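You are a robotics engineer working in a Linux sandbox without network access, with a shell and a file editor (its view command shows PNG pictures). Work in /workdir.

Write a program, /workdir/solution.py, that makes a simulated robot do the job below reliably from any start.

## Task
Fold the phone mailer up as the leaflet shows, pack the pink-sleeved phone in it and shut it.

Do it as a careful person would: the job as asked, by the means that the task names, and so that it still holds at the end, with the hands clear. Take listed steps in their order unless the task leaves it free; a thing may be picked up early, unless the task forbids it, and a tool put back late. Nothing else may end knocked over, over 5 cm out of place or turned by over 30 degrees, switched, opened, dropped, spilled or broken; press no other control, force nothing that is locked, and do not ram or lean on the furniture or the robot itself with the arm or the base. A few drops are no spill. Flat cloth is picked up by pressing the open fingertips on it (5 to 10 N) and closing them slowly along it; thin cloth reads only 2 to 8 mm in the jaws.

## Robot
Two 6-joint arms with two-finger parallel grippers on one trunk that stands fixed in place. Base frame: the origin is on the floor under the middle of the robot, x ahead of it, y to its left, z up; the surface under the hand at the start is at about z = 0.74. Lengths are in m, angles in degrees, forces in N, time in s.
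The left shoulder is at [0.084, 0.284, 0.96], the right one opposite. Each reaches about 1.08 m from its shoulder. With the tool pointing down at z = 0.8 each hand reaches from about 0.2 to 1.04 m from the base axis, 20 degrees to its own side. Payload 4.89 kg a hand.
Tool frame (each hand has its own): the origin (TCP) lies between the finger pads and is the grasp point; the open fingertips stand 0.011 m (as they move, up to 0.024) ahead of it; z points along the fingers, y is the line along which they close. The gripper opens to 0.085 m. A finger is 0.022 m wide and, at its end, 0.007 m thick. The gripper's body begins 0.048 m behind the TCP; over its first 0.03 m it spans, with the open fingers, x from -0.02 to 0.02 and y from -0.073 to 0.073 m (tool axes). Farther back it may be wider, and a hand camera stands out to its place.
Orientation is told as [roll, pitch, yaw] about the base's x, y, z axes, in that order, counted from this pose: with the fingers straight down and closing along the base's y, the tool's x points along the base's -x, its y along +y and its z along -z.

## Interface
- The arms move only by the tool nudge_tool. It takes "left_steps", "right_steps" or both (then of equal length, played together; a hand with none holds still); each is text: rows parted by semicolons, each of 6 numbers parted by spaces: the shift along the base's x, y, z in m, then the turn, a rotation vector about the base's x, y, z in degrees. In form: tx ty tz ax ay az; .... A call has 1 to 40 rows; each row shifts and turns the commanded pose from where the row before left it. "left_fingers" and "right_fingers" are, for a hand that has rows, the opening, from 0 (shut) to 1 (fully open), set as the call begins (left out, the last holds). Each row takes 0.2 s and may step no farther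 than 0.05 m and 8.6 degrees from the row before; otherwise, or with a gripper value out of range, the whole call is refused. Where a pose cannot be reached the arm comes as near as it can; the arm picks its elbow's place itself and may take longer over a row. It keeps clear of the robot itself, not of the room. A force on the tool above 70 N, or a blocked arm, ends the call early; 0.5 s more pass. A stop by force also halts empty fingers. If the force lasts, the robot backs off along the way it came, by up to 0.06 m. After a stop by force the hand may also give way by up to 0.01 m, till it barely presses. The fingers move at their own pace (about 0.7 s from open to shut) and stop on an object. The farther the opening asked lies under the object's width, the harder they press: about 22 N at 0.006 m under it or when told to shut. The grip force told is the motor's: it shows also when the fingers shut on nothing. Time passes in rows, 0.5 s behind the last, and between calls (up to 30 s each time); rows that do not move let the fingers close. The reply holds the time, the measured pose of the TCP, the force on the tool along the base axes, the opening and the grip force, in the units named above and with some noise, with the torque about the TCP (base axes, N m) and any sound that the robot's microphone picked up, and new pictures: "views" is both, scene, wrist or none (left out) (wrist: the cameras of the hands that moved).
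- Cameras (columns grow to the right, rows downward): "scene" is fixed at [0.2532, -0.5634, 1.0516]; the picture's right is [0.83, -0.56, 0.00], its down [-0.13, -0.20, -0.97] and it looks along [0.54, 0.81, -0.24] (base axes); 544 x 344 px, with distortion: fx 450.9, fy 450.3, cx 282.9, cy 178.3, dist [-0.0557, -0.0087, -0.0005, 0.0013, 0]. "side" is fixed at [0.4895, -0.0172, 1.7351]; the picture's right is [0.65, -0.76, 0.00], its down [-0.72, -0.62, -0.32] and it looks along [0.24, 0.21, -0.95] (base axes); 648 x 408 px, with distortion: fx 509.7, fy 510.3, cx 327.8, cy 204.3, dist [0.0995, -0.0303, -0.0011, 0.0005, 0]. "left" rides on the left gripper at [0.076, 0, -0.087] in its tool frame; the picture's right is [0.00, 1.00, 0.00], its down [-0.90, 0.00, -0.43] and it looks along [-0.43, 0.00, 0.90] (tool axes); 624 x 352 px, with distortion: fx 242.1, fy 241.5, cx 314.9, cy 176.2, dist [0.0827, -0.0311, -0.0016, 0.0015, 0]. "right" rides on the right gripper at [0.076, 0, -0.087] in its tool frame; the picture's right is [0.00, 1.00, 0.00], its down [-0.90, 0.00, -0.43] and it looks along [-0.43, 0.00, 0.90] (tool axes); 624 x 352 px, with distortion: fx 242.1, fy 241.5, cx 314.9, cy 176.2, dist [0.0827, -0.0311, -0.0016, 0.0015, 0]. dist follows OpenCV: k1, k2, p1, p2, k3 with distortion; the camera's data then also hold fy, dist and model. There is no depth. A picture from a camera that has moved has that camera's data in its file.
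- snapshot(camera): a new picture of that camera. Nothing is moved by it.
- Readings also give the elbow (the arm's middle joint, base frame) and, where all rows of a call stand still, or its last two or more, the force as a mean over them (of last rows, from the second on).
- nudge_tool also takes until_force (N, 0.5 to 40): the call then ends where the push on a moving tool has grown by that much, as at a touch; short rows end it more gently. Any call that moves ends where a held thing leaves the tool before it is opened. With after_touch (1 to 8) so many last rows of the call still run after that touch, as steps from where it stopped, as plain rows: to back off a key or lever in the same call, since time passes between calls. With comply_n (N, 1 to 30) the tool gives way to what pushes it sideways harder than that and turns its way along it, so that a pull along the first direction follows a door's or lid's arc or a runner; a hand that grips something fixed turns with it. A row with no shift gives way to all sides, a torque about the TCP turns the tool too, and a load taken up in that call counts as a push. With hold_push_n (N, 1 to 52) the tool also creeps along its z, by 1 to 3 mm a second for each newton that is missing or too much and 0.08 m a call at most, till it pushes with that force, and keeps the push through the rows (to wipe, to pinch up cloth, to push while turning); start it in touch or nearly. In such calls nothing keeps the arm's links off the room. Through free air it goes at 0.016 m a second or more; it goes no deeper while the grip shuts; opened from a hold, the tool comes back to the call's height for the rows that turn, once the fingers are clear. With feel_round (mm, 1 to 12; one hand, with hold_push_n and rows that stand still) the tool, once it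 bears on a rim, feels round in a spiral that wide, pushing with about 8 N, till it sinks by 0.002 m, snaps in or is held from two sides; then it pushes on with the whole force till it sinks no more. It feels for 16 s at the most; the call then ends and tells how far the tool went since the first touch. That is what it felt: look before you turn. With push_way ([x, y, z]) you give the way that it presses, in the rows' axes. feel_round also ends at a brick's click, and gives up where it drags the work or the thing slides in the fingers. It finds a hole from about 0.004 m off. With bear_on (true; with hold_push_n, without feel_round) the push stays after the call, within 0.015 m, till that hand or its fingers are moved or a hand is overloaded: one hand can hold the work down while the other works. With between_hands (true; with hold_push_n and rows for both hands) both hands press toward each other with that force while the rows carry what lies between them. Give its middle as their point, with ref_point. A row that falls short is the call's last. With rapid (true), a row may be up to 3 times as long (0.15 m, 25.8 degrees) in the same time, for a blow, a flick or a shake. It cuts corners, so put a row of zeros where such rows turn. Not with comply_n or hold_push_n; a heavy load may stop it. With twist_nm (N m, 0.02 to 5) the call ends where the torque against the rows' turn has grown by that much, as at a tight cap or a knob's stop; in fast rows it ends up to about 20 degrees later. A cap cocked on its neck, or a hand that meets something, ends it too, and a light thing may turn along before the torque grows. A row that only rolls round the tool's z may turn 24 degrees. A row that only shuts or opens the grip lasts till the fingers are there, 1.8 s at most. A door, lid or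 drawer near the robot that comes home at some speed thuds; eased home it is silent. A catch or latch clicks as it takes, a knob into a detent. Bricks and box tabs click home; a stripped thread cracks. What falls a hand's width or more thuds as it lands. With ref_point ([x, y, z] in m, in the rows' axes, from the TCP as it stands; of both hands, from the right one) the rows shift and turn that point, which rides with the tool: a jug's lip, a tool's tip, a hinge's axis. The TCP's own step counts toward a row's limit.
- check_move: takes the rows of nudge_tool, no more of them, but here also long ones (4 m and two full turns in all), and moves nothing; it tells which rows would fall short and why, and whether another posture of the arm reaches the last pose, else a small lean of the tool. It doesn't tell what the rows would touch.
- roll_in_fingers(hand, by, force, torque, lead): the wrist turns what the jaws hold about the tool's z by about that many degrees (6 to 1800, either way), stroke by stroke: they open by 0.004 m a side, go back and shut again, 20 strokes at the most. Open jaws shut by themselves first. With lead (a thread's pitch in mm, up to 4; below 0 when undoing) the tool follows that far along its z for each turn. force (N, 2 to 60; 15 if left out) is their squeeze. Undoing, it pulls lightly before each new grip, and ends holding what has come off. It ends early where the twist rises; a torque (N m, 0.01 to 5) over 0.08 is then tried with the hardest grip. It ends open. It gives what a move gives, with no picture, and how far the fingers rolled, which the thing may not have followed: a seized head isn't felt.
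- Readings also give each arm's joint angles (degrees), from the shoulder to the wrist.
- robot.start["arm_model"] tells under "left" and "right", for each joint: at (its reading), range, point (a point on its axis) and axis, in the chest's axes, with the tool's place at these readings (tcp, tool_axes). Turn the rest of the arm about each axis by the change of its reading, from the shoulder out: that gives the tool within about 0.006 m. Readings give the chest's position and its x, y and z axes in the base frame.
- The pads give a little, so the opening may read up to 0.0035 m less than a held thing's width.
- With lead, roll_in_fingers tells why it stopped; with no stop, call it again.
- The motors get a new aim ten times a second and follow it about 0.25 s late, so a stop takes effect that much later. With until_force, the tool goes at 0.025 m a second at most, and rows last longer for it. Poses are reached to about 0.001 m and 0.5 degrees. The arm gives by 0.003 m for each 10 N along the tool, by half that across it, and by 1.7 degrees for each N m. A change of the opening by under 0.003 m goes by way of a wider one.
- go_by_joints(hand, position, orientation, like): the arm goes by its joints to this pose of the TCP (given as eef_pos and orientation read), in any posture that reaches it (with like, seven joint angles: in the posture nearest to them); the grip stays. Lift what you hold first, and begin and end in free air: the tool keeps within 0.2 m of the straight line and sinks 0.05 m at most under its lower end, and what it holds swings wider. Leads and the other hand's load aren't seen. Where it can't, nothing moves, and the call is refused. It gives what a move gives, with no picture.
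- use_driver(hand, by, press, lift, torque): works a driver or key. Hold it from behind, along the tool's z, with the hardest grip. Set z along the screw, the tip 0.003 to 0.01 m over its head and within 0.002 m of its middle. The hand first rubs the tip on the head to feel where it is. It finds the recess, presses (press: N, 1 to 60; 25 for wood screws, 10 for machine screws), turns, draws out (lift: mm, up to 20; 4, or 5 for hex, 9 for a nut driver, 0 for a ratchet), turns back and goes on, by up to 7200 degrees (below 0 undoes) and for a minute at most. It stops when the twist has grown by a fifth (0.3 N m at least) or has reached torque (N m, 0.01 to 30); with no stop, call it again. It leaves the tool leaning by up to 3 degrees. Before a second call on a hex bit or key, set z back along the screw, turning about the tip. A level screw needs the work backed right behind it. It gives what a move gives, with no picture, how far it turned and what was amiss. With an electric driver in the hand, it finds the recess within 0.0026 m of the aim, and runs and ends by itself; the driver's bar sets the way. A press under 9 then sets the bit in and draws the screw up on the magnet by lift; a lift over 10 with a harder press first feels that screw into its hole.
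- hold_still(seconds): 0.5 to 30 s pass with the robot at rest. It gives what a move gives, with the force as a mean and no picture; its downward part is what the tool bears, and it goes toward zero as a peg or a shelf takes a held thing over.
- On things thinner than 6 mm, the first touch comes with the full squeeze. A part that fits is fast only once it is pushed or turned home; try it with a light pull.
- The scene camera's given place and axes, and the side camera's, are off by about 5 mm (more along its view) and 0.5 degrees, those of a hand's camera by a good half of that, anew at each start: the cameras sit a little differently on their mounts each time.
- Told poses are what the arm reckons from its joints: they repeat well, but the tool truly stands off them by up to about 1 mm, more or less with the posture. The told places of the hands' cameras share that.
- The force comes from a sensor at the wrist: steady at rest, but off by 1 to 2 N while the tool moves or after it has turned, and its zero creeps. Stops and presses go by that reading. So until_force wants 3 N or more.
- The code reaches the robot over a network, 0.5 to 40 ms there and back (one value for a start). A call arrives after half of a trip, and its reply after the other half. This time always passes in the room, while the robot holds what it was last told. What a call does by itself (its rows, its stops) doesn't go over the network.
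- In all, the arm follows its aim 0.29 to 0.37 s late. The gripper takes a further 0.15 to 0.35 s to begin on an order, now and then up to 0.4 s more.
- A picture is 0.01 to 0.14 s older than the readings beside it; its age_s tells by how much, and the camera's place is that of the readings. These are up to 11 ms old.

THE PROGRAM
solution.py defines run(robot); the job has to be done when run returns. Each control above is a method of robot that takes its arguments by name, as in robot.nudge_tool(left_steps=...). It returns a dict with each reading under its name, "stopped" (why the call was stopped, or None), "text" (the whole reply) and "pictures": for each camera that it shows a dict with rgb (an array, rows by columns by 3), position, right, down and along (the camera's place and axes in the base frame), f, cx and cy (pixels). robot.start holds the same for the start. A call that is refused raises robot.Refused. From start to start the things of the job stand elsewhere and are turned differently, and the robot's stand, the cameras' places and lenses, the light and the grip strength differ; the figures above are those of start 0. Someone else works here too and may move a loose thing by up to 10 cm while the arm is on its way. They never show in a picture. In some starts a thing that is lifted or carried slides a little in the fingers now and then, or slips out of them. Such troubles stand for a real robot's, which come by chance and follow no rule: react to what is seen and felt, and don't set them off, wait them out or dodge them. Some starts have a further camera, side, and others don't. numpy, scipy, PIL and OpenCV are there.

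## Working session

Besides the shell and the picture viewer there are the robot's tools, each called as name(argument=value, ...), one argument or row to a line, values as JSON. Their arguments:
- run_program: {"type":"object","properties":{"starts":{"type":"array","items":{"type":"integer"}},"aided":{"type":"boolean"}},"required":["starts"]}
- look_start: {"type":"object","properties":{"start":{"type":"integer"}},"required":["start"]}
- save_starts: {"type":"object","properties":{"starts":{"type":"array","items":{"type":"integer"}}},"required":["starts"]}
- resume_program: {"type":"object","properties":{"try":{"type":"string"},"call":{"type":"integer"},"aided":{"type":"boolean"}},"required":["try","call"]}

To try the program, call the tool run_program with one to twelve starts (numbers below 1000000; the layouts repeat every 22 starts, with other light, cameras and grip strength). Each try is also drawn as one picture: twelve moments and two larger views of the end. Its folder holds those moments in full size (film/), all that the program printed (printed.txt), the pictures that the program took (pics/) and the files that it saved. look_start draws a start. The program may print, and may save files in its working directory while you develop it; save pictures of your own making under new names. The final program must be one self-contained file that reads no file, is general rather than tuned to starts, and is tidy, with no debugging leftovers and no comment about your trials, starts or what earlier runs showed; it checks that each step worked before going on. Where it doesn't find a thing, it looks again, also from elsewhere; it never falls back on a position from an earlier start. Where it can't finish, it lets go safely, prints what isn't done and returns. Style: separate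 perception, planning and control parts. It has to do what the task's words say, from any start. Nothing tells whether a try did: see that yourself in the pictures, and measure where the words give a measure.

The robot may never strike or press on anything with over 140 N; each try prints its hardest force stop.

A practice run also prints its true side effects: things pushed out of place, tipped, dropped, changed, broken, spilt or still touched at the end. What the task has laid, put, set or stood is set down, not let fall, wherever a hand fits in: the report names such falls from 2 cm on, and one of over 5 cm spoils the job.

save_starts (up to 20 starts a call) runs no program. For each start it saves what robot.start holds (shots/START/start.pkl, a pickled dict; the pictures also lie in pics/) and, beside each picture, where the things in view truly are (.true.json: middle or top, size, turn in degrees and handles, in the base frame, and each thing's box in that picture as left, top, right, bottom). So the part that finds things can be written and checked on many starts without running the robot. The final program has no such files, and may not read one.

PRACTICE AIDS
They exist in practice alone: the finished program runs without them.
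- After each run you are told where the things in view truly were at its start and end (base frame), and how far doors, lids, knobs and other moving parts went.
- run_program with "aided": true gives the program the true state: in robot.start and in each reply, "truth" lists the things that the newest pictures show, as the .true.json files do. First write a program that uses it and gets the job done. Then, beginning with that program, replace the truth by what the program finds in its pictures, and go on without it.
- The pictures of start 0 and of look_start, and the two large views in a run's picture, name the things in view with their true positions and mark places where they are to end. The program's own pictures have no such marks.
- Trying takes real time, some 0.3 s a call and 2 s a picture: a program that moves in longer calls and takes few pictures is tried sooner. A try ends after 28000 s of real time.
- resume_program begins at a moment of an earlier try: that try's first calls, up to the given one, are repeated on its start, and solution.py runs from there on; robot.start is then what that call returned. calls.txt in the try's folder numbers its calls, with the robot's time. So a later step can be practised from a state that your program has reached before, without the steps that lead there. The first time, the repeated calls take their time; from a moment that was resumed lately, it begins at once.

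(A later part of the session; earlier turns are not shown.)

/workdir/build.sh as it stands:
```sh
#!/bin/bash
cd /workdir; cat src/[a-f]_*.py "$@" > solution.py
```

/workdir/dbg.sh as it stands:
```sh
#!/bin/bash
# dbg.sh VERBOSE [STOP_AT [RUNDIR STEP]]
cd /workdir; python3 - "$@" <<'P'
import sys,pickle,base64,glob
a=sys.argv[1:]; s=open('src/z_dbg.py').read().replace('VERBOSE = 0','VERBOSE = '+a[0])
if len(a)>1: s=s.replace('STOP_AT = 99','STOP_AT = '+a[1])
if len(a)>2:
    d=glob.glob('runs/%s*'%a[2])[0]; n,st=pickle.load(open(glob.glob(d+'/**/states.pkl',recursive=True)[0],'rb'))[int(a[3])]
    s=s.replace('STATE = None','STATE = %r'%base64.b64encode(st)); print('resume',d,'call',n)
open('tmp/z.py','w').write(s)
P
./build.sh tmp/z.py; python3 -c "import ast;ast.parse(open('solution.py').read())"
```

```bash
cd /workdir; cat src/d_plan.py src/e_control.py
```

```text
# ============================================================================
# Planning: the arms' reach, and where the box is worked on
# ============================================================================

SHOULDERS = {'left': vec(60, 420, 960), 'right': vec(60, -420, 960)}
ROW_TURN = 8.0          # the most that a row turns the tool
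TRAVEL_HEIGHT = 240.0   # of the fingertips over the table: above the standing lid
PHONE_ROOM = 66.0       # between the blank's outline and the phone's middle line

# Where the box lies in one stage, on which of its sides the work is, and by which hand.
Station = namedtuple('Station', 'frame side hand')


def arm_state(hand, tips, cameras, ways):
    """The length from shoulder to wrist and the last joint's angle, for fingertips with these x and z axes."""
    sign = 1 if hand == 'right' else -1
    wrist = tips - 266 * ways - SHOULDERS[hand]
    swing = (np.arctan2(wrist[..., 1], wrist[..., 0])
             - np.arcsin(sign * 134 / np.maximum(np.hypot(wrist[..., 0], wrist[..., 1]), 134)))
    out = np.stack([np.cos(swing), np.sin(swing), 0 * swing], -1)
    link = np.cross(ways, np.cross(Z, out))
    link /= np.linalg.norm(link, axis=-1, keepdims=True)
    joint = wrist - 100 * link
    roll = np.arctan2((np.cross(cameras, link) * ways).sum(-1), -(link * cameras).sum(-1))
    return np.hypot((joint * out).sum(-1), joint[..., 2]), np.degrees(roll)


def penalty(value, easy, limit):
    """Nothing up to the easy value, 25 at the limit and infinite beyond it."""
    return np.where(value > limit, np.inf, 25 * (np.maximum(value - easy, 0) / (limit - easy)) ** 2)


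def strains(hand, poses, origins, yaws):
    """How hard it is for the arm to pass these poses with their frame at each place; inf if it cannot."""
    tips, cameras, ways = (spin(part, yaws) for part in zip(*[(p, axes[:, 0], axes[:, 2]) for p, axes in poses]))
    stretch, roll = arm_state(hand, tips + origins[:, None], cameras, ways)
    wraps = (np.abs(np.diff(roll, axis=1)) > 180).any(1)
    return (penalty(stretch.max(1), 770, 808) + penalty(-stretch.min(1), -300, -230)
            + penalty(np.abs(roll).max(1) + 360 * wraps, 150, 171))


def strain(hand, poses, frame=BASE):
    return strains(hand, poses, frame.origin[None], vec(frame.yaw))[0]


def glide(hand, start, goal, speed):
    """Poses from start to goal, one for each row; the hand rolls the way that its last joint allows."""
    shift, tilt = goal[0] - start[0], rotvec_of(aligning(start[1][:, 2], goal[1][:, 2]))
    roll = azimuth(start[1].T @ rotation(-tilt) @ goal[1][:, 0])
    paths = []
    for turn in (roll, roll - np.copysign(360, roll)):
        rows = max(1, np.linalg.norm(shift) / speed, np.hypot(np.linalg.norm(tilt), turn) / ROW_TURN)
        path = [(start[0] + share * shift, rotation(share * tilt) @ start[1] @ rotation(share * turn * Z))
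                for share in np.linspace(0, 1, int(np.ceil(rows - 1e-6)) + 1)]
        points, axes = map(np.array, zip(*path))
        paths.append(path[1:])
        if np.abs(np.diff(arm_state(hand, points, axes[:, :, 0], axes[:, :, 2])[1])).max() < 180:
            return paths[-1]
    return paths[0]


def station_costs(stage, side, hand, origins, yaws, edge):
    """For each place of the box: the cost of doing a stage there, with this hand on this side."""
    def depth(points):
        return edge.from_base(spin(points, yaws) + origins[:, None])[..., 0].min(1)

    pressed = rim_hold(side) if stage == 3 else base_hold(side)
    facing = np.abs(wrap(yaws + outside(side) - azimuth(SHOULDERS[hand] - SHOULDERS[other(hand)])))
    costs = (penalty(-depth(grid([-105, 105], [-61, 61], [0])), -5, 18 if stage == 3 else 55)
             + penalty(-depth([pressed.point, back_wall_hold(side).point, 60 * Y]), -30, -10)
             + penalty(facing, 55, 80))
    work, hold = stage_paths(stage, side)
    for arm, paths in ((other(hand), hold), (hand, work)):
        hardest = np.zeros(len(costs))
        for variants in paths:
            left = np.isfinite(costs + hardest)
            easiest = np.min([strains(arm, poses, origins[left], yaws[left]) for poses in variants], 0)
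            hardest[left] = np.maximum(hardest[left], easiest)
        costs += hardest
    return costs


def cost_at(frame, stations, stage, edge):
    """The cost of this stage and of the following ones at its station, were the box in this frame."""
    return sum(station_costs(later, station.side, station.hand, frame.origin[None], vec(frame.yaw), edge)[0]
               for later, station in enumerate(stations)
               if later >= stage and station.frame is stations[stage].frame)


def room_for(points, origins, yaws):
    """For each place of the blank: its distance from each of the points."""
    offsets = points[:, :2] - origins[:, None, :2]
    c, s = cosd(yaws)[:, None], sind(yaws)[:, None]
    x, y = np.abs(c * offsets[..., 0] + s * offsets[..., 1]), c * offsets[..., 1] - s * offsets[..., 0]
    return np.min([np.hypot(np.maximum(x - width, 0), np.maximum(np.abs(y - middle) - depth, 0))
                   for width, middle, depth in ((215, 0, 56), (154, 0, 112), (135, 110, 111), (87, 160, 114))], 0)


def phone_line(phone):
    return phone.to_base(grid([-45, 0, 45], [0], [0]))


def plan_stations(blank, table, phone):
    """The four stages' stations.

    Where both arms reach well, the box stays in one place and the hands take
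    turns.  Else one arm does all of the work, and turns the box round between
    the stages.
    """
    places = grid(steps(20, 220, 10), np.arange(table.first + 320, table.last - 319, 25), np.arange(0, 360, 10))
    origins = np.r_[[blank.origin], table.edge.to_base(places * (1, 1, 0))]
    yaws = np.r_[blank.yaw, places[:, 2] + table.edge.yaw]
    crowded = 8 * (room_for(phone_line(phone), origins, yaws).min(1) < PHONE_ROOM)
    costs = {(stage, side, hand): station_costs(stage, side, hand, origins, yaws, table.edge) + crowded
             for stage in range(4) for side in (1, -1) for hand in HANDS}

    def best(costs, start):
        effort = np.linalg.norm(origins - start.origin, axis=1) / 60 + np.abs(wrap(yaws - start.yaw)) / 30
        totals = costs + effort + 2 * (effort > 0)
        return totals.min(), Frame(origins[totals.argmin()], yaws[totals.argmin()])

    plans = []
    for side in (1, -1):
        for hand in HANDS:
            roles = [(side, hand), (-side, other(hand))] * 2
            total, frame = best(sum(costs[(stage, *role)] for stage, role in enumerate(roles)), blank)
            plans.append((total, [Station(frame, *role) for role in roles]))
            total, frame, stations = 60, blank, []
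            for stage, (stage_side, _) in enumerate(roles):
                cost, frame = best(costs[stage, stage_side, hand], frame)
                total += cost
                stations.append(Station(frame, stage_side, hand))
            plans.append((total, stations))
    total, stations = min(plans, key=lambda plan: plan[0])
    if np.isinf(total):
        raise Trouble('there is no place on the table where both arms can work')
    return stations


def plan_drag(blank, goal, edge, hands):
    """A hand and its poses for a stroke that drags the flat blank toward the goal, and where that leads.

    The fingertips press on an outer side wall.  The card lags behind them, so
    they go further than it is to go.
    """
    distance, angle = blank.gap(goal)
    strokes = []
    for shorter in (1, 2, 4):
        end = blank.toward(goal, min(1, 45 / max(angle, 1), 170 / max(distance, 1)) / shorter)
        for side in (1, -1):
            first, last = (frame.to_base(130 * side * X) for frame in (blank, end))
            for camera in (0, 180):
                poses = [(first + 1.15 * share * (last - first),
                          attitude(blank.yaw + camera + 1.35 * share * (end.yaw - blank.yaw)))
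                         for share in steps(0, 1, 0.125)]
                tips = np.array([point + way * axes[:, 1] for point, axes in poses for way in (-46, 46)])
                overhang = penalty(-edge.from_base(tips)[:, 0].min(), -20, -4)
                strokes += [(strain(hand, [raised(poses[0], 70 * Z), *poses, raised(poses[-1], 70 * Z)])
                             + overhang + 10 * shorter + 5 * rank, hand, poses, end)
                            for rank, hand in enumerate(hands)]
    cost, *stroke = min(strokes, key=lambda stroke: stroke[0])
    if np.isinf(cost):
        raise Trouble('the blank cannot be reached')
    return stroke


def plan_carry(box, goal, hands):
    """A hand and its poses on the front wall that take the box toward the goal, and where that leads."""
    carries, short_way = [], wrap(goal.yaw - box.yaw)
    for turn in (short_way, short_way - np.copysign(360, short_way)):
        for reach in (1, 0.5):
            frames = [box.toward(goal, share, turn) for share in np.linspace(0, reach, 25)]
            for camera in (0, 180):
                poses = [frame.pose_to_base((vec(0, -59, 22), attitude(camera))) for frame in frames]
                carries += [(strain(hand, [raised(poses[0], 90 * Z), *poses, raised(poses[-1], 90 * Z)])
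                             + abs(turn) / 20 + 20 / reach + 5 * rank, hand, poses, frames[-1])
                            for rank, hand in enumerate(hands)]
    cost, *carry = min(carries, key=lambda carry: carry[0])
    if np.isinf(cost):
        raise Trouble('the box cannot be reached')
    return carry


def plan_transfer(phone, goal, hands):
    """A hand and its poses for taking the phone and for setting it down at the goal; or None."""
    options = []
    for lean in (0, 15, -15, 30, -30):
        for camera in (0, 180):
            grip = vec(lean * 2 / 3, 0, 8 + 11 * abs(sind(lean))), attitude(camera, lean)
            for turn in (0, 180):
                ends = [frame.pose_to_base(grip) for frame in (phone, Frame(goal.origin, goal.yaw + turn))]
                options += [(sum(strain(hand, [end, raised(end, 85 * Z)]) for end in ends) + abs(lean) / 2
                             + np.linalg.norm(rotvec_of(ends[1][1] @ ends[0][1].T)) / 60 + 5 * rank, hand, *ends)
                            for rank, hand in enumerate(hands)]
    cost, *transfer = min(options, key=lambda option: option[0])
    return transfer if np.isfinite(cost) else None


def swept_places(blank, stations):
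    """The origins and yaws that the mailer passes on its way through the stations."""
    frames = [blank.toward(stations[0].frame, share) for share in steps(0, 1, 0.05)]
    if stations[0].frame is not stations[1].frame:
        frames += [Frame(station.frame.origin, yaw) for station in stations for yaw in range(0, 360, 15)]
    return np.array([frame.origin for frame in frames]), np.array([frame.yaw for frame in frames])


def plan_parking(phone, table, swept, station):
    """A bare place for the phone, out of the mailer's way and in reach; or None."""
    points = table.edge.to_base(grid(steps(70, 330, 20), steps(table.first + 110, table.last - 110, 20), [0]))
    around = grid(steps(-80, 80, 20), steps(-60, 60, 20), [0]) @ table.edge.axes.T
    own = np.abs(phone.from_base(points[:, None] + around))
    own = (own[..., 0] < PHONE_LENGTH / 2 + 30) & (own[..., 1] < PHONE_WIDTH / 2 + 30)
    free = ((map_lookup(table.bare, points[:, None] + around) > 0.45) | own).mean(1) > 0.95
    for point in sorted(points[free], key=lambda point: np.linalg.norm([point - station.frame.origin, point - phone.origin])):
        place = Frame(point, table.edge.yaw)
        if (room_for(phone_line(place), *swept).min() > PHONE_ROOM + 20
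                and min(strain(hand, [place.pose_to_base((85 * Z, attitude(180)))]) for hand in HANDS) < 3
                and plan_transfer(phone, place, HANDS)):
            return place
    return None


def toward_shoulder(hand, point):
    return unit((SHOULDERS[hand] - point) * (1, 1, 0))


def lookout_pose(hand, target, distance, turn=0):
    """High over the table at this distance from the shoulder, with the camera looking toward the target."""
    back = toward_shoulder(hand, target)
    point = SHOULDERS[hand] - distance * back
    return vec(*point[:2], target[2] + TRAVEL_HEIGHT), attitude(azimuth(back) + turn)


def overlook_pose(hand, target, back=80):
    """The lookout nearest to the target from which the camera has it well in view."""
    distance = np.linalg.norm((SHOULDERS[hand] - target)[:2]) - back
    return lookout_pose(hand, target, np.clip(distance, 400, 820))


def way_round(box, start, goal):
    """The points to pass between start and goal so as to keep clear of the standing lid."""
    def clear(a, b):
        x, y, z = np.linspace(box.from_base(a), box.from_base(b), 40)[3:-3].T
        return not ((np.abs(x) < 205) & (y > -15) & (y < 245) & (z < TRAVEL_HEIGHT - 10)).any()

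    level = min(start[2], goal[2]) - box.origin[2]
    ways = [[]]
    for side in (1, -1):
        front, back = (box.to_base(vec(225 * side, y, level)) for y in (-40, 265))
        ways += [[front], [back], [front, back], [back, front]]
    ways = [[start, *way, goal] for way in ways]
    return min(ways, key=lambda way: sum(np.linalg.norm(b - a) + 1000 * (not clear(a, b))
                                         for a, b in zip(way, way[1:])))[1:-1]


# ============================================================================
# Control: the arms and the cameras
# ============================================================================

MAX_OPENING = 85.0
GIVE = 0.36     # mm that an arm gives for each N
TOOL_DOWN = np.diag([-1.0, 1.0, -1.0])


class Arms:
    """Moves the fingertips through poses of the base frame."""

    def __init__(self, robot):
        self.robot, self.reading = robot, robot.start
        self.aim = {hand: self.tcp(hand) for hand in HANDS}
        self.grip = {hand: self.opening(hand) for hand in HANDS}
        self.clicks = 0

    def tcp(self, hand):
        turn = Rotation.from_euler('xyz', self.reading[hand + '_orientation'], degrees=True)
        return 1000 * vec(*self.reading[hand + '_eef_pos']), turn.as_matrix() @ TOOL_DOWN

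    def opening(self, hand):
        return np.clip(1000 * self.reading[hand + '_opening'], 0, MAX_OPENING)

    def force(self, hand):
        return vec(*self.reading[hand + '_ft_force'])

    def pose(self, hand):
        """The fingertips' commanded pose."""
        point, axes = self.aim[hand]
        return point + axes[:, 2] * tip_ahead(self.grip[hand]), axes

    def measured(self, hand):
        point, axes = self.tcp(hand)
        return point + axes[:, 2] * tip_ahead(self.opening(hand)), axes

    def take(self, reply):
        self.reading = reply
        self.clicks += sum(line.count('click') for line in re.findall(r'heard:.*', reply['text']))

    def wait(self, seconds):
        self.take(self.robot.hold_still(seconds=seconds))

    def move(self, hand, poses, grip=None, speed=40, until_force=None):
        """Pass the poses; True if a touch of until_force ended that."""
        if grip is not None:
            self.grip[hand] = grip
        path = [self.pose(hand)]
        for pose in poses:
            path += glide(hand, path[-1], pose, speed)
        path = [(point - axes[:, 2] * tip_ahead(self.grip[hand]), axes) for point, axes in path[1:]]
        options = {} if until_force is None else {'until_force': until_force}
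        if grip is not None:
            options[hand + '_fingers'] = grip / MAX_OPENING
        while path:
            held = self.aim[other(hand)]
            stop = self.send({hand: path[:40]}, options)
            options.pop(hand + '_fingers', None)
            if not stop:
                path = path[40:]
            elif 'left the tool' in stop:
                path = path[int(re.search(r'row (\d+)', stop).group(1)) - 1:]
                self.recover({hand: path.pop(0), other(hand): held})
            elif until_force and 'limit' not in stop:
                return True
            else:
                raise Trouble(stop)
        miss = np.linalg.norm(self.tcp(hand)[0] - self.aim[hand][0])
        if miss > 12 + 0.7 * np.linalg.norm(self.force(hand)):
            self.aim[hand] = self.tcp(hand)
            raise Trouble(f'the {hand} hand fell {miss:.0f} mm short')
        return False

    def steady(self, hand):
        """Let the hand come to rest in free air, and count its aim from where it then is."""
        self.move(hand, [self.pose(hand)] * 2)
        self.aim[hand] = self.tcp(hand)

    def shift(self, hand, by, **options):
        return self.move(hand, [raised(self.pose(hand), by)], **options)

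    def send(self, paths, options):
        """One call with a row for each of the TCPs' poses; why it was stopped, if it was."""
        rows = {}
        for hand, path in paths.items():
            rows[hand + '_steps'] = ';'.join(
                ' '.join(f'{value:.6f}' for value in (*(b[0] - a[0]) / 1000, *rotvec_of(b[1] @ a[1].T)))
                for a, b in zip([self.aim[hand], *path], path))
        self.take(self.robot.nudge_tool(**rows, **options))
        if self.reading['stopped']:
            self.aim = {hand: self.tcp(hand) for hand in HANDS}
        else:
            self.aim.update({hand: path[-1] for hand, path in paths.items()})
        return self.reading['stopped']

    def recover(self, goals):
        """Take up both TCPs' aims again: any stop drops them, and with that the holding hand's press."""
        for _ in range(3):
            paths = {hand: glide(hand, self.aim[hand], goal, 6) for hand, goal in goals.items()}
            rows = max(map(len, paths.values()))
            stop = self.send({hand: path + path[-1:] * (rows - len(path)) for hand, path in paths.items()}, {})
            if not stop:
                return
        raise Trouble(stop)

    def press(self, hand, force, zero):
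        """Shift the hand till it feels this force."""
        for _ in range(3):
            missing = force - (self.force(hand) - zero)
            if np.abs(missing).max() < 2:
                break
            self.shift(hand, -GIVE * missing, speed=4)

    def touch_down(self, hand, height, force):
        """Lower the hand till it bears on something at about this height; that thing's true height."""
        point, axes = self.pose(hand)
        self.move(hand, [(vec(*point[:2], height + 14), axes)], speed=15)
        zero = self.force(hand)
        if not self.shift(hand, -28 * Z, speed=1.5, until_force=4):
            raise Trouble('nothing was under the fingers')
        self.press(hand, (self.force(hand) - zero) * (1, 1, 0) + force * Z, zero)
        return self.measured(hand)[0][2]


class Cameras:
    """Takes views, and keeps what is known of each camera's mount and colour cast."""

    def __init__(self, robot):
        self.robot, self.mounts, self.greys = robot, {}, {}

    def view(self, name):
        picture = self.robot.snapshot(camera=name)['pictures'][name]
        return View(name, picture, self.mounts.get(name, np.zeros(6)), self.greys.get(name))

    def balance(self, views, blank):
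        for view in views:
            if view.balance(blank):
                self.greys[view.name] = view.grey
```

```bash
cd /workdir; cat src/f_job.py
```

```text
# ============================================================================
# Control: the job
# ============================================================================

class Workplace:
    """Keeps track of the mailer and the phone, and puts them where they are needed."""

    def __init__(self, robot):
        self.arms, self.cameras = Arms(robot), Cameras(robot)
        middle = np.mean([self.arms.pose(hand)[0] for hand in HANDS], 0)
        self.box = Frame((*middle[:2], TABLE_HEIGHT), 0)
        self.views = self.phone = self.table = self.stations = None
        self.stage, self.flat, self.rolled, self.resting = 0, True, [], set()

    @property
    def station(self):
        return self.stations[self.stage]

    def hands(self):
        """Both hands, the working one first."""
        if self.stations:
            return self.station.hand, other(self.station.hand)
        return sorted(HANDS, key=lambda hand: np.linalg.norm(SHOULDERS[hand] - self.box.origin))

    def travel(self, hand, pose, grip=None, speed=40):
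        """Go to a pose of the base frame through free air."""
        way = [] if self.flat else way_round(self.box, self.arms.pose(hand)[0], pose[0])
        self.arms.move(hand, [(point, pose[1]) for point in way] + [pose], grip, speed)
        self.resting.discard(hand)

    def rest(self, hand):
        """Draw the hand back toward its shoulder, out of the other one's way."""
        if hand not in self.resting:
            self.travel(hand, lookout_pose(hand, self.box.origin, 400))
            self.resting.add(hand)

    def look_from(self, hand, pose):
        self.rest(other(hand))
        self.travel(hand, pose, grip=MAX_OPENING)
        return self.look(hand)

    def look(self, hand):
        self.arms.steady(hand)
        return self.cameras.view(hand)

    def seek(self, find, views, what):
        """What `find` makes of the views; till it succeeds, the hands add views from other places."""
        lookouts = [(hand, lookout_pose(hand, self.box.origin, distance, turn))
                    for hand in self.hands() for distance in (480, 680) for turn in (0, -55, -110, 55, 110)]
        lookouts = [(hand, pose) for hand, pose in lookouts if strain(hand, [pose]) < 10]
        while (found := find(views)) is None:
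            if not lookouts:
                raise Trouble(f'{what} was not found')
            views.append(self.look_from(*lookouts.pop(0)))
        return found

    def survey(self):
        height = self.box.origin[2]
        self.views = [self.cameras.view(name) for name in (*HANDS, 'scene')]
        self.box = self.seek(lambda views: find_blank(views, height), self.views, 'the mailer')
        self.cameras.balance(self.views, self.box)
        self.table = self.seek(lambda views: find_table(views, self.box), self.views, "the table's edge")
        self.locate_box()
        self.locate_phone(self.views)
        self.stations = plan_stations(self.box, self.table, self.phone)

    def track_box(self, view, distance, angle):
        """Update the box's frame from the view; False if the box is not near where it was."""
        edges = blank_edges() if self.flat else tray_edges(self.rolled)
        frame, (agreeing,) = fit_edges([view], edges, search_edges(view, edges, self.box, distance, angle))
        if agreeing < (50 if self.flat else 12):
            return False
        self.box = frame
        if self.flat:
            self.cameras.balance([view], frame)
        return True

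    def locate_box(self, hand=None):
        """Find the box from high above, also if it has been moved."""
        def find(views):
            if self.track_box(views[-1], 40, 16) or self.track_box(views[-1], 128, 44):
                return self.box
            if self.flat and (blank := find_blank(views, self.box.origin[2])):
                self.box = blank
                return self.box if self.track_box(views[-1], 24, 8) else None
            return None

        hand = hand or self.hands()[0]
        pose = overlook_pose(hand, self.box.to_base(55 * Y))
        front = self.box.pose_to_base(inside_view())
        if not self.flat and strain(hand, [front]) < 20:
            pose = front
        self.seek(find, [self.look_from(hand, pose)], 'the mailer')

    def locate_phone(self, views):
        """Find the phone roughly in the views, then exactly from above."""
        height = self.box.origin[2]

        def find(views):
            sightings = list(filter(None, (find_phone(view, height) for view in views if view not in used)))
            used.extend(views)
            for sighting in sorted(sightings, key=lambda sighting: not sighting.whole):
                if found := self.look_at_phone(sighting.frame.origin):
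                    return found
            return None

        used = []
        self.phone = self.seek(find, views, 'the phone')

    def look_at_phone(self, near):
        """The phone's frame, if a hand sees all of it around this point."""
        for back in (70, 20, 150):
            hand = min(HANDS, key=lambda hand: np.linalg.norm(SHOULDERS[hand] - near) + 150 * (hand in self.resting))
            pose, height = overlook_pose(hand, near, back), self.box.origin[2]
            if not self.flat and (np.abs(self.box.from_base(near)[:2]) < (100, 56)).all():
                hand, pose, height = self.station.hand, self.box.pose_to_base(inside_view()), height + CARD
            sighting = find_phone(self.look_from(hand, pose), height)
            if sighting is None:
                return None
            if sighting.whole and np.linalg.norm(sighting.frame.origin - near) < 60:
                return sighting.frame
            near = sighting.frame.origin
        return None

    def is_packed(self, phone):
        corners = phone.to_base(grid([-0.5, 0.5], [-0.5, 0.5], [0]) * (PHONE_LENGTH, PHONE_WIDTH, 0))
        return (np.abs(self.box.from_base(corners)[:, :2]) < (86, 50)).all()

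    def clear_the_way(self):
        """Park the phone elsewhere if it lies where the mailer has to go."""
        swept = swept_places(self.box, self.stations)
        if room_for(phone_line(self.phone), *swept).min() < PHONE_ROOM:
            def find(views):
                table = find_table(views, first_seen)
                return table and plan_parking(self.phone, table, swept, self.stations[-1])

            first_seen = self.box
            self.bring_phone(self.seek(find, self.views, 'a free place for the phone'))

    def bring_phone(self, goal, above=80 * Z):
        """Set the phone down at the goal, coming from this point above it."""
        for _ in range(5):
            self.phone = self.look_at_phone(self.phone.origin)
            if self.phone is None:
                self.locate_phone([self.cameras.view('scene')])
            transfer = plan_transfer(self.phone, goal, sorted(HANDS, key=lambda hand: hand in self.resting))
            if transfer is None:
                raise Trouble('the phone is out of reach')
            if self.transfer_phone(*transfer, above):
                self.phone = goal
                return
        raise Trouble('the phone could not be carried')

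    def transfer_phone(self, hand, take, put, above):
        """False if the fingers missed the phone or lost it."""
        def holding():
            return abs(self.arms.opening(hand) - PHONE_WIDTH) < 5

        arms = self.arms
        self.rest(other(hand))
        self.travel(hand, raised(take, 80 * Z), grip=MAX_OPENING)
        arms.move(hand, [raised(take, 24 * Z)])
        if not arms.move(hand, [take], speed=4, until_force=7):
            arms.move(hand, [take] * 5, grip=PHONE_WIDTH - 7)
        if holding():
            arms.move(hand, [raised(take, 80 * Z)], speed=20)
        if holding():
            self.travel(hand, raised(put, above), speed=25)
        carried = holding()
        if carried:
            arms.move(hand, [raised(put, 12 * Z)], speed=12)
            carried = holding()
        if carried:
            arms.move(hand, [raised(put, -5 * Z)], speed=1.5, until_force=3.5)
        arms.move(hand, [arms.pose(hand)] * 4, grip=max(PHONE_WIDTH + 10, arms.opening(hand)))
        arms.move(hand, [raised(arms.pose(hand), 20 * Z), raised(arms.pose(hand), above)], speed=20)
        return carried

    def settle(self):
        """Bring the box to the stage's station, unless the arms can work well where it lies."""
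        def cost(frame):
            return cost_at(frame, self.stations, self.stage, self.table.edge)

        good = cost(self.station.frame) + 4 if self.flat else np.inf
        for stroke in range(24):
            if cost(self.box) < good + stroke:
                return
            goal = Frame((*self.station.frame.origin[:2], self.box.origin[2]), self.station.frame.yaw)
            self.locate_box(self.drag(goal) if self.flat else self.carry(goal))
        raise Trouble('the mailer could not be brought within reach')

    def drag(self, goal):
        hand, poses, end = plan_drag(self.box, goal, self.table.edge, self.hands())
        self.rest(other(hand))
        self.travel(hand, raised(poses[0], 70 * Z), grip=MAX_OPENING)
        self.arms.touch_down(hand, self.box.origin[2] + CARD, 11)
        level = self.arms.pose(hand)[0][2]
        self.arms.move(hand, [(vec(*point[:2], level), axes) for point, axes in poses[1:]], speed=12)
        self.arms.shift(hand, 12 * Z, speed=6)
        self.arms.shift(hand, 60 * Z)
        self.box = end
        return hand

    def carry(self, goal):
        hand, poses, end = plan_carry(self.box, goal, self.hands())
        self.rest(other(hand))
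        self.travel(hand, raised(poses[0], 90 * Z), grip=40)
        self.arms.move(hand, [poses[0]], speed=15)
        self.arms.move(hand, [poses[0]] * 4, grip=0)
        if self.arms.opening(hand) > 1.5:
            self.arms.move(hand, [raised(pose, 16 * Z) for pose in poses], speed=12)
            self.arms.move(hand, [poses[-1]], speed=4)
            self.box = end
        self.arms.move(hand, [self.arms.pose(hand)] * 3, grip=30)
        self.arms.shift(hand, 90 * Z, speed=20)
        return hand

    def calibrate(self):
        """Feel the table's height, and learn from the flat blank how the working hands' cameras sit."""
        roles = {station.hand: station.side for station in self.stations[::-1]}
        for _ in range(3):
            self.settle()
            views, heights = [], []
            for hand, side in roles.items():
                views += [self.look_from(hand, pose) for pose in map(self.box.pose_to_base, survey_poses(side))
                          if strain(hand, [pose]) < 20]
                self.travel(hand, self.box.pose_to_base((vec(40 * side, 0, 60), attitude(FRONT))), grip=0)
                heights.append(self.arms.touch_down(hand, self.box.origin[2] + CARD, 5) - CARD)
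                self.arms.shift(hand, 80 * Z)
            self.cameras.balance(views, self.box)
            frame = Frame((*self.box.origin[:2], np.mean(heights)), self.box.yaw)
            frame, agreeing = fit_edges(views, blank_edges(), search_edges(views[0], blank_edges(), frame, 16, 4), True)
            if min(agreeing) > 45:
                self.box = frame
                self.cameras.mounts.update({view.name: view.mount for view in views})
                return
            self.locate_box()
        raise Trouble("the blank's edges could not be measured")


class Job(Workplace):
    """The folds, each with a check, while the other hand pins the box down."""

    def __init__(self, robot):
        super().__init__(robot)
        self.holder = None

    def steps(self):
        """What is to be done, in the leaflet's order."""
        ears, side = ('fold in two ears', self.fold_ears), ('roll and lock a side wall', self.roll_side)
        wing = ('fold a wing of the lid', self.fold_wing)
        turns = [('go to the other side', partial(self.begin_stage, stage)) for stage in range(4)]
        return [('find the mailer and the phone', self.survey), ('make room', self.clear_the_way),
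                ('lay the blank within reach', self.calibrate),
                ('raise the back wall', partial(self.raise_wall, back_wall_fold, back_wall_hold)),
                ('raise the front wall', partial(self.raise_wall, front_wall_fold, front_wall_hold)),
                ears, turns[1], ears, side, turns[2], side, wing, turns[3], wing,
                ('fold the tuck flap', self.fold_flap), ('pack the phone', self.pack_phone),
                ('shut the lid', self.shut_lid)]

    # ---- the working hand

    def work(self, *moves):
        for move in moves:
            self.arms.move(self.station.hand, list(map(self.box.pose_to_base, move.poses)), move.grip, move.speed)
            if move.dwell:
                self.arms.wait(move.dwell)

    def felt(self):
        """The force on the working hand, in the box's axes."""
        return self.arms.force(self.station.hand) @ self.box.axes

    def park(self, pose=None, grip=0):
        """Take the working hand to its parking place, and turn it there like the pose."""
        hand = self.station.hand
        point, axes = self.box.pose_to_base(park_pose(self.station.side))
        if hand in self.resting or self.holder is None:
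            self.travel(hand, (point, axes), grip)
        present = self.arms.pose(hand)[1]
        self.arms.move(hand, [(point, present), (point, axes if pose is None else self.box.axes @ pose[1])], grip)

    def perform(self, moves):
        """Work through moves that begin afresh from the parking place."""
        self.park(moves[0].poses[0], moves[0].grip)
        self.work(*moves)

    def easiest(self, fold):
        """The variant of a fold in the fingers that the working arm reaches better."""
        side, hand = self.station.side, self.station.hand
        return min((fold(side, flip) for flip in (0, 180)), key=lambda variant: strain(
            hand, poses_via(park_pose(side)[0], sum(variant, [])), self.box))

    # ---- the holding hand

    def hold(self, kind):
        """Pin the box down with this kind of hold, and measure where it then lies."""
        if self.holder and self.holder[1] is kind:
            return
        for _ in range(4):
            self.release()
            self.park()
            if not self.track_box(self.look(self.station.hand), 24, 8):
                self.locate_box()
            before = self.box
            self.settle()
            if self.box is before and self.pin(kind):
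                seen = self.track_box(self.cameras.view(self.station.hand), 12, 4)
                distance, angle = self.box.gap(before)
                if seen and distance < 6 and angle < 3:
                    return
        raise Trouble('the box could not be held')

    def pin(self, kind):
        """False if the holding finger does not bear where the box should be."""
        arms, hand, hold = self.arms, other(self.station.hand), kind(self.station.side)
        above, near, down = (self.box.pose_to_base(move.poses[0]) for move in hold_moves(hold))
        self.travel(hand, (self.box.to_base(wait_point(self.station.side)), above[1]), grip=0)
        arms.steady(hand)
        self.holder = hand, kind
        arms.move(hand, [above])
        arms.move(hand, [near], speed=10)
        zero = arms.force(hand)
        arms.move(hand, [down], speed=3)
        arms.press(hand, self.box.axes @ hold.force, zero)
        return abs(arms.measured(hand)[0][2] - (down[0][2] + 3)) < 3.5 and (arms.force(hand) - zero)[2] > 20

    def release(self):
        if self.holder:
            (hand, kind), self.holder = self.holder, None
            above, axes = self.box.pose_to_base(hold_moves(kind(self.station.side))[0].poses[0])
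            point = self.arms.measured(hand)[0]
            self.arms.move(hand, [(point, axes), (point + 12 * Z, axes)], speed=8)
            self.arms.move(hand, [(above, axes), (self.box.to_base(wait_point(self.station.side)), axes)])

    # ---- the steps

    def begin_stage(self, stage):
        self.park()
        self.release()
        self.stage = stage
        self.settle()

    def lift_edge(self, lift):
        """Lift a panel by its edge, far enough that it stays a little raised."""
        for force in lift.force * vec(1, 1.15, 1.3):
            self.perform([lift.approach()])
            zero, squeeze = self.felt(), 0.3 * force
            for _ in range(5):
                self.work(Move([lift.pose(0, squeeze)], speed=5))
                missing = force - (self.felt() - zero) @ lift.normal
                if abs(missing) < 1.5:
                    break
                squeeze += np.clip(0.42 * missing, -3, 3)
            self.work(lift.lift(squeeze))
            kept = np.linalg.norm(self.felt() - zero) > 4
            self.work(lift.leave())
            if kept:
                return
        raise Trouble('the finger kept losing the edge')

    def overfold(self, overfold):
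        """Press the wall till it truly is at the overfold's angle; False if no wall is felt."""
        hand, angle, zero = self.station.hand, overfold.top + 6, self.felt()
        self.work(overfold.sweep(overfold.start, angle))
        for _ in range(4):
            missing = overfold.top - overfold.wall_angle(self.box.pose_from_base(self.arms.measured(hand)))
            if missing < 1.5 or angle > overfold.top + 24:
                break
            self.work(Move([overfold.pose(angle + min(5, 0.7 * missing)), overfold.pose(angle + min(10, 1.4 * missing))]))
            angle += min(10, 1.4 * missing)
        pressed = np.linalg.norm(self.felt() - zero) > 5
        if pressed:
            self.arms.wait(25)
        self.work(overfold.sweep(angle, 75))
        return pressed

    def raise_wall(self, kind, hold):
        self.hold(hold)
        self.flat = False
        fold = kind(self.station.side)
        for _ in range(3):
            self.lift_edge(fold.lift)
            self.work(*fold.rise)
            raised_up = self.overfold(fold.overfold)
            self.work(fold.leave)
            if raised_up:
                return
        raise Trouble('the wall did not rise')

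    def fold_ears(self):
        """Sweep both ears of the side in, till each can be felt standing where the side wall will cover it."""
        self.hold(base_hold)
        ends = [-1, 1]
        for _ in range(3):
            for end in ends:
                self.perform(ear_moves(self.station.side, end))
            ends = [end for end in (1, -1) if not self.press_ear(end)]
            if not ends:
                return
        raise Trouble('an ear did not stay folded')

    def press_ear(self, end):
        approach, press, leave = upright_moves(self.station.side, end)
        self.perform([approach])
        zero = self.felt()
        self.work(press)
        felt = (self.felt() - zero)[2] > 2
        self.work(leave)
        return felt

    def roll_side(self):
        self.hold(base_hold)
        side = self.station.side
        self.lift_edge(side_lift(side))
        self.work(*side_raise_moves(side))
        clicks = self.arms.clicks
        for _ in range(3):
            self.perform(side_roll_moves(side))
            self.perform(side_seat_moves(side))
            if self.arms.clicks >= clicks + 2:
                self.rolled.append(side)
                return
        raise Trouble("the side wall's tabs did not click into their slots")

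    def fold_in_fingers(self, fold):
        self.hold(base_hold)
        for _ in range(3):
            take, rest = self.easiest(fold)
            self.perform(take)
            if 1.5 < self.arms.opening(self.station.hand) < 5:
                return self.work(*rest)
            self.work(Move(take[-1].poses, grip=take[0].grip), Move(take[0].poses[::-1]))
        raise Trouble('the fingers did not get hold of the panel')

    def fold_wing(self):
        self.fold_in_fingers(wing_fold)

    def fold_flap(self):
        self.fold_in_fingers(flap_fold)

    def pack_phone(self):
        self.park()
        self.release()
        for _ in range(3):
            goal = Frame(self.box.to_base(vec(0, -3, CARD)), self.box.yaw)
            self.bring_phone(goal, self.box.axes @ vec(0, -25, 80))
            if (phone := self.look_at_phone(goal.origin)) and self.is_packed(phone):
                return
        raise Trouble('the phone does not lie in the box')

    def shut_lid(self):
        self.hold(rim_hold)
        side = self.station.side
        moves = shut_moves(side)
        for _ in range(2):
            self.perform(moves)
            self.park()
            self.release()
            self.rest(other(self.station.hand))
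            self.arms.wait(5)
            view = self.look(self.station.hand)
            if self.track_box(view, 24, 8) and looks_shut(view, self.box, side):
                return
            self.hold(rim_hold)
        raise Trouble('the lid does not stay shut')

    def let_go(self):
        """Leave everything lying, with both hands clear."""
        self.release()
        for hand in HANDS:
            self.rest(hand)


def run(robot):
    job = Job(robot)
    todo = job.steps()
    try:
        while todo:
            todo[0][1]()
            todo.pop(0)
        print('The phone is packed and the mailer is shut.')
    except (Trouble, robot.Refused) as trouble:
        print(f'Stopped: {trouble}. Not done: {"; ".join(name for name, _ in todo)}.')
    job.let_go()
```

```bash
cd /workdir; cat src/z_dbg.py dev/sub.py dev/tile.py dev/off.py; ls runs | tail -5
```

```text
# ---------------------------------------------------------------- practice only
import base64, pickle, traceback
np.set_printoptions(precision=1, suppress=True, linewidth=200)
STATE = None
STOP_AT = 99
VERBOSE = 0


class Spy:
    def __init__(s, robot):
        s.r, s.start, s.Refused, s.n, s.truth, s.fresh, s.old = robot, robot.start, robot.Refused, 0, {}, set(), {}
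        s.note(robot.start)

    def note(s, rep):
        tr = rep.get('truth') or []
        s.fresh = {t['name'] for t in tr} if rep.get('pictures') else s.fresh
        s.truth.update({t['name']: t for t in tr})
        return rep

    def call(s, name, **a):
        s.n += 1
        rep = s.note(getattr(s.r, name)(**a))
        for l in rep['text'].split('\n'):
            if l.startswith('heard') or l.startswith('stopped') and 'until_force' not in a or 'short' in l:
                print('   !!%d' % s.n, l.replace('the commanded pose is now the measured one', '')[:90])
        return rep

    def nudge_tool(s, **a): return s.call('nudge_tool', **a)
    def hold_still(s, **a): return s.call('hold_still', **a)
    def snapshot(s, **a): return s.call('snapshot', **a)

    def frame(s):
        m = s.truth.get('phone mailer')
        if not m: return None
        L = {'front wall': (0, -59), 'back wall': (0, 59), 'left outer wall': (-103, 0), 'right outer wall': (103, 0)}
        P = [(L[n[13:]], t['pivot'][:2]) for n, t in s.truth.items() if n[13:] in L and n in s.fresh] + [((0, 0), m['centre'][:2])]
        a = np.array([complex(*p[0]) for p in P]) / 1000; c = np.array([complex(*p[1]) for p in P])
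        r = ((c - c.mean()) * np.conj(a - a.mean())).sum() + 1e-2 * np.exp(1j * np.radians(m['yaw'])); r /= abs(r); o = c.mean() - r * a.mean()
        return Frame((o.real * 1000, o.imag * 1000, 740), np.degrees(np.angle(r)))

    def angles(s, job):
        if 'truth' not in s.start and not s.truth: return ''
        try: s.snapshot(camera=s.__dict__.get('cam', 'side'))
        except s.Refused: s.cam = 'scene'; s.n -= 1; s.snapshot(camera='scene')
        ch = []
        for n in sorted(s.fresh):
            t = s.truth[n]
            if 'now' in t and abs(t['now'] - s.old.get(n, 0)) > 1.5:
                s.old[n] = t['now']; ch.append('%s=%.0f' % (''.join(w[0] for w in n[13:].split()).upper(), t['now']))
        return s.err(job) + ' ' + ' '.join(ch)

    def err(s, job):
        f = s.frame()
        return '' if f is None else 'err(%.1f %.1f %.1f)' % (*f.from_base(job.box.origin)[:2], wrap(job.box.yaw - f.yaw))


def fm(v): return '(' + ' '.join('%.1f' % x for x in v) + ')'


_fit = fit_edges
def fit_edges(*a):
    out = _fit(*a); fit_edges.n = out[1]
    return out


class Debug(Job):
    def track_box(s, view, d, a):
        ok = super().track_box(view, d, a)
        if VERBOSE or not ok: print('   track%d' % s.spy.n, view.name[0], d, fit_edges.n, ok, s.spy.err(s))
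        return ok

    def work(s, *moves):
        for m in moves:
            super().work(m)
            if VERBOSE > 1:
                h = s.station.hand
                print('     w%d' % s.spy.n, fm(s.box.from_base(s.arms.measured(h)[0])), 'F', fm(s.felt()), 'o%.1f' % s.arms.opening(h), s.spy.angles(s))

    def pin(s, kind):
        ok = super().pin(kind); h = s.holder[0]
        if VERBOSE or not ok: print('   pin', ok, fm(s.box.from_base(s.arms.measured(h)[0])), fm(s.arms.force(h) @ s.box.axes))
        return ok

    def press_ear(s, end):
        ok = super().press_ear(end)
        if not ok: print('   ear not felt', end, s.spy.angles(s))
        return ok

    def is_packed(s, phone):
        print('   in box', fm(s.box.from_base(phone.origin)), '%.1f' % ((phone.yaw - s.box.yaw + 90) % 180 - 90))
        return super().is_packed(phone)

    def drag(s, goal):
        if VERBOSE: print('   drag', fm(s.box.gap(goal)))
        return super().drag(goal)

    def carry(s, goal):
        if VERBOSE: print('   carry', fm(s.box.gap(goal)))
        return super().carry(goal)

    def transfer_phone(s, hand, take, put, above):
        t = s.spy.truth.get('pink-sleeved phone')
        ok = super().transfer_phone(hand, take, put, above)
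        print('   phone', hand, ok, fm(s.phone.origin), t and fm([*(s.phone.origin[:2] - 1000 * vec(*t['centre'][:2])), (s.phone.yaw - t['yaw']) % 180 - 90]))
        return ok


def run(robot):
    spy = Spy(robot); job = Debug(spy); job.spy = spy; first = 0
    if STATE:
        first, spy.n, spy.old, mine, arms, cams = pickle.loads(base64.b64decode(STATE))
        tables = mine.pop('table')
        mine['box'], mine['phone'] = (f and Frame(*f) for f in (mine['box'], mine['phone']))
        frames = {}
        mine['stations'] = mine['stations'] and [Station(frames.setdefault(k, Frame(*f)), a, b) for k, f, a, b in mine['stations']]
        mine['holder'] = mine['holder'] and (mine['holder'][0], globals()[mine['holder'][1]])
        job.table = tables and Table(Frame(*tables[0]), *tables[1:], None)
        job.__dict__.update(mine); job.arms.__dict__.update(arms); job.cameras.__dict__.update(cams)
    todo = job.steps(); states = {}
    try:
        for i, (name, f) in list(enumerate(todo))[first:STOP_AT]:
            fr = lambda f: f and (f.origin, f.yaw)
            mine = {k: v for k, v in job.__dict__.items() if k not in ('arms', 'cameras', 'views', 'spy')}
            mine.update(box=fr(job.box), phone=fr(job.phone), table=job.table and (fr(job.table.edge), job.table.first, job.table.last),
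                        stations=job.stations and [(id(x.frame), fr(x.frame), x.side, x.hand) for x in job.stations], holder=job.holder and (job.holder[0], job.holder[1].__name__))
            states[i] = spy.n, pickle.dumps((i, spy.n, spy.old, mine, {k: v for k, v in job.arms.__dict__.items() if k not in ('robot', 'reading')}, {k: v for k, v in job.cameras.__dict__.items() if k != 'robot'}))
            pickle.dump(states, open('states.pkl', 'wb'))
            n0 = spy.n; f()
            if i == 0: print('plan', *['%s%+d %s' % (x.hand[0], x.side, fm([*x.frame.origin[:2], x.frame.yaw])) for j, x in enumerate(job.stations) if j == 0 or x.frame is not job.stations[0].frame])
            if i == 2: print('calib', fit_edges.n, 'z %.1f' % job.box.origin[2], *[k[0] + fm(v) for k, v in job.cameras.mounts.items()])
            if spy.truth and 'other side' not in name: print('%d@%d' % (i, n0), name.split()[-2], name.split()[-1], spy.angles(job))
        print('DONE t=%.0f' % job.arms.reading['time_s'])
    except (Trouble, robot.Refused) as trouble:
        print('TROUBLE in step', i, '@%d' % n0, name, 'call', spy.n, ':', trouble, spy.angles(job))
    job.let_go()
def sub(p,*pairs):
    s=open('/workdir/src/'+p).read()
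    for a,b in pairs:
        assert s.count(a)==1,(p,a,s.count(a))
        s=s.replace(a,b)
    open('/workdir/src/'+p,'w').write(s)
import cv2,numpy as np,glob,sys
d=glob.glob('runs/%s*'%sys.argv[1])[0]; I=[]
for n in sys.argv[2:]:
    f=glob.glob(d+'/pics/%03d_*.png'%int(n))[0] if n.isdigit() else glob.glob(d+'/'+n)[0]
    im=cv2.resize(cv2.imread(f),(624,352)); cv2.putText(im,f.split('/')[-1],(4,16),0,.5,(0,255,255),1); I.append(im)
if len(I)%2 and len(I)>1: I.append(0*I[0])
cv2.imwrite('tmp/v.png',np.vstack([np.hstack(I[i:i+2]) for i in range(0,len(I),2)]))
import pickle,json,time,sys,glob
exec(''.join(open(f).read() for f in sorted(glob.glob('/workdir/src/[a-f]_*.py'))))
np.set_printoptions(precision=1,suppress=True,linewidth=200)
def rundir(r): return glob.glob('/workdir/runs/%s*'%r)[0]
def state(r,i):
    S=pickle.load(open(rundir(r)+'/states.pkl','rb')); _,n,old,mine,arms,cams=pickle.loads(S[i][1]); return Frame(*mine['box']),mine,cams
def load(r,n,cams):
    f=glob.glob(rundir(r)+'/pics/%03d_*.png'%n)[0]; name=f[:-4].split('_')[-1]
    p=json.load(open(f[:-4]+'.json')); p['rgb']=cv2.imread(f)[...,::-1]
    return View(name,p,cams['mounts'].get(name,np.zeros(6)),cams['greys'].get(name))
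def pix(v,P):
    h,w=v.lit.shape; u,vv=np.meshgrid(np.arange(w),np.arange(h)); return np.c_[v.sample(u,P),v.sample(vv,P)]
def draw(v,edges,frame,scale=2):
    im=cv2.resize(np.ascontiguousarray(v.picture['rgb'][...,::-1]),None,fx=scale,fy=scale); im=cv2.convertScaleAbs(im,alpha=1.5)
    found,hs,rays=trace_edges(v,edges,frame,3); pos,ax=v.camera(); P=pix(v,frame.to_base(v.silhouette(edges,frame)))
    for p in P:
        if np.isfinite(p).all(): cv2.circle(im,tuple(((p+.5)*scale).astype(int)),1,(0,0,255),-1)
    for p in pix(v,pos+rays@ax):
        if np.isfinite(p).all(): cv2.circle(im,tuple(((p+.5)*scale).astype(int)),1,(0,255,0),-1)
    return im
036_start9
037_start9
038_start9
039_start9
040_start9
```

```bash
cd /workdir; ./dbg.sh 0
```

```text
(no output)
```

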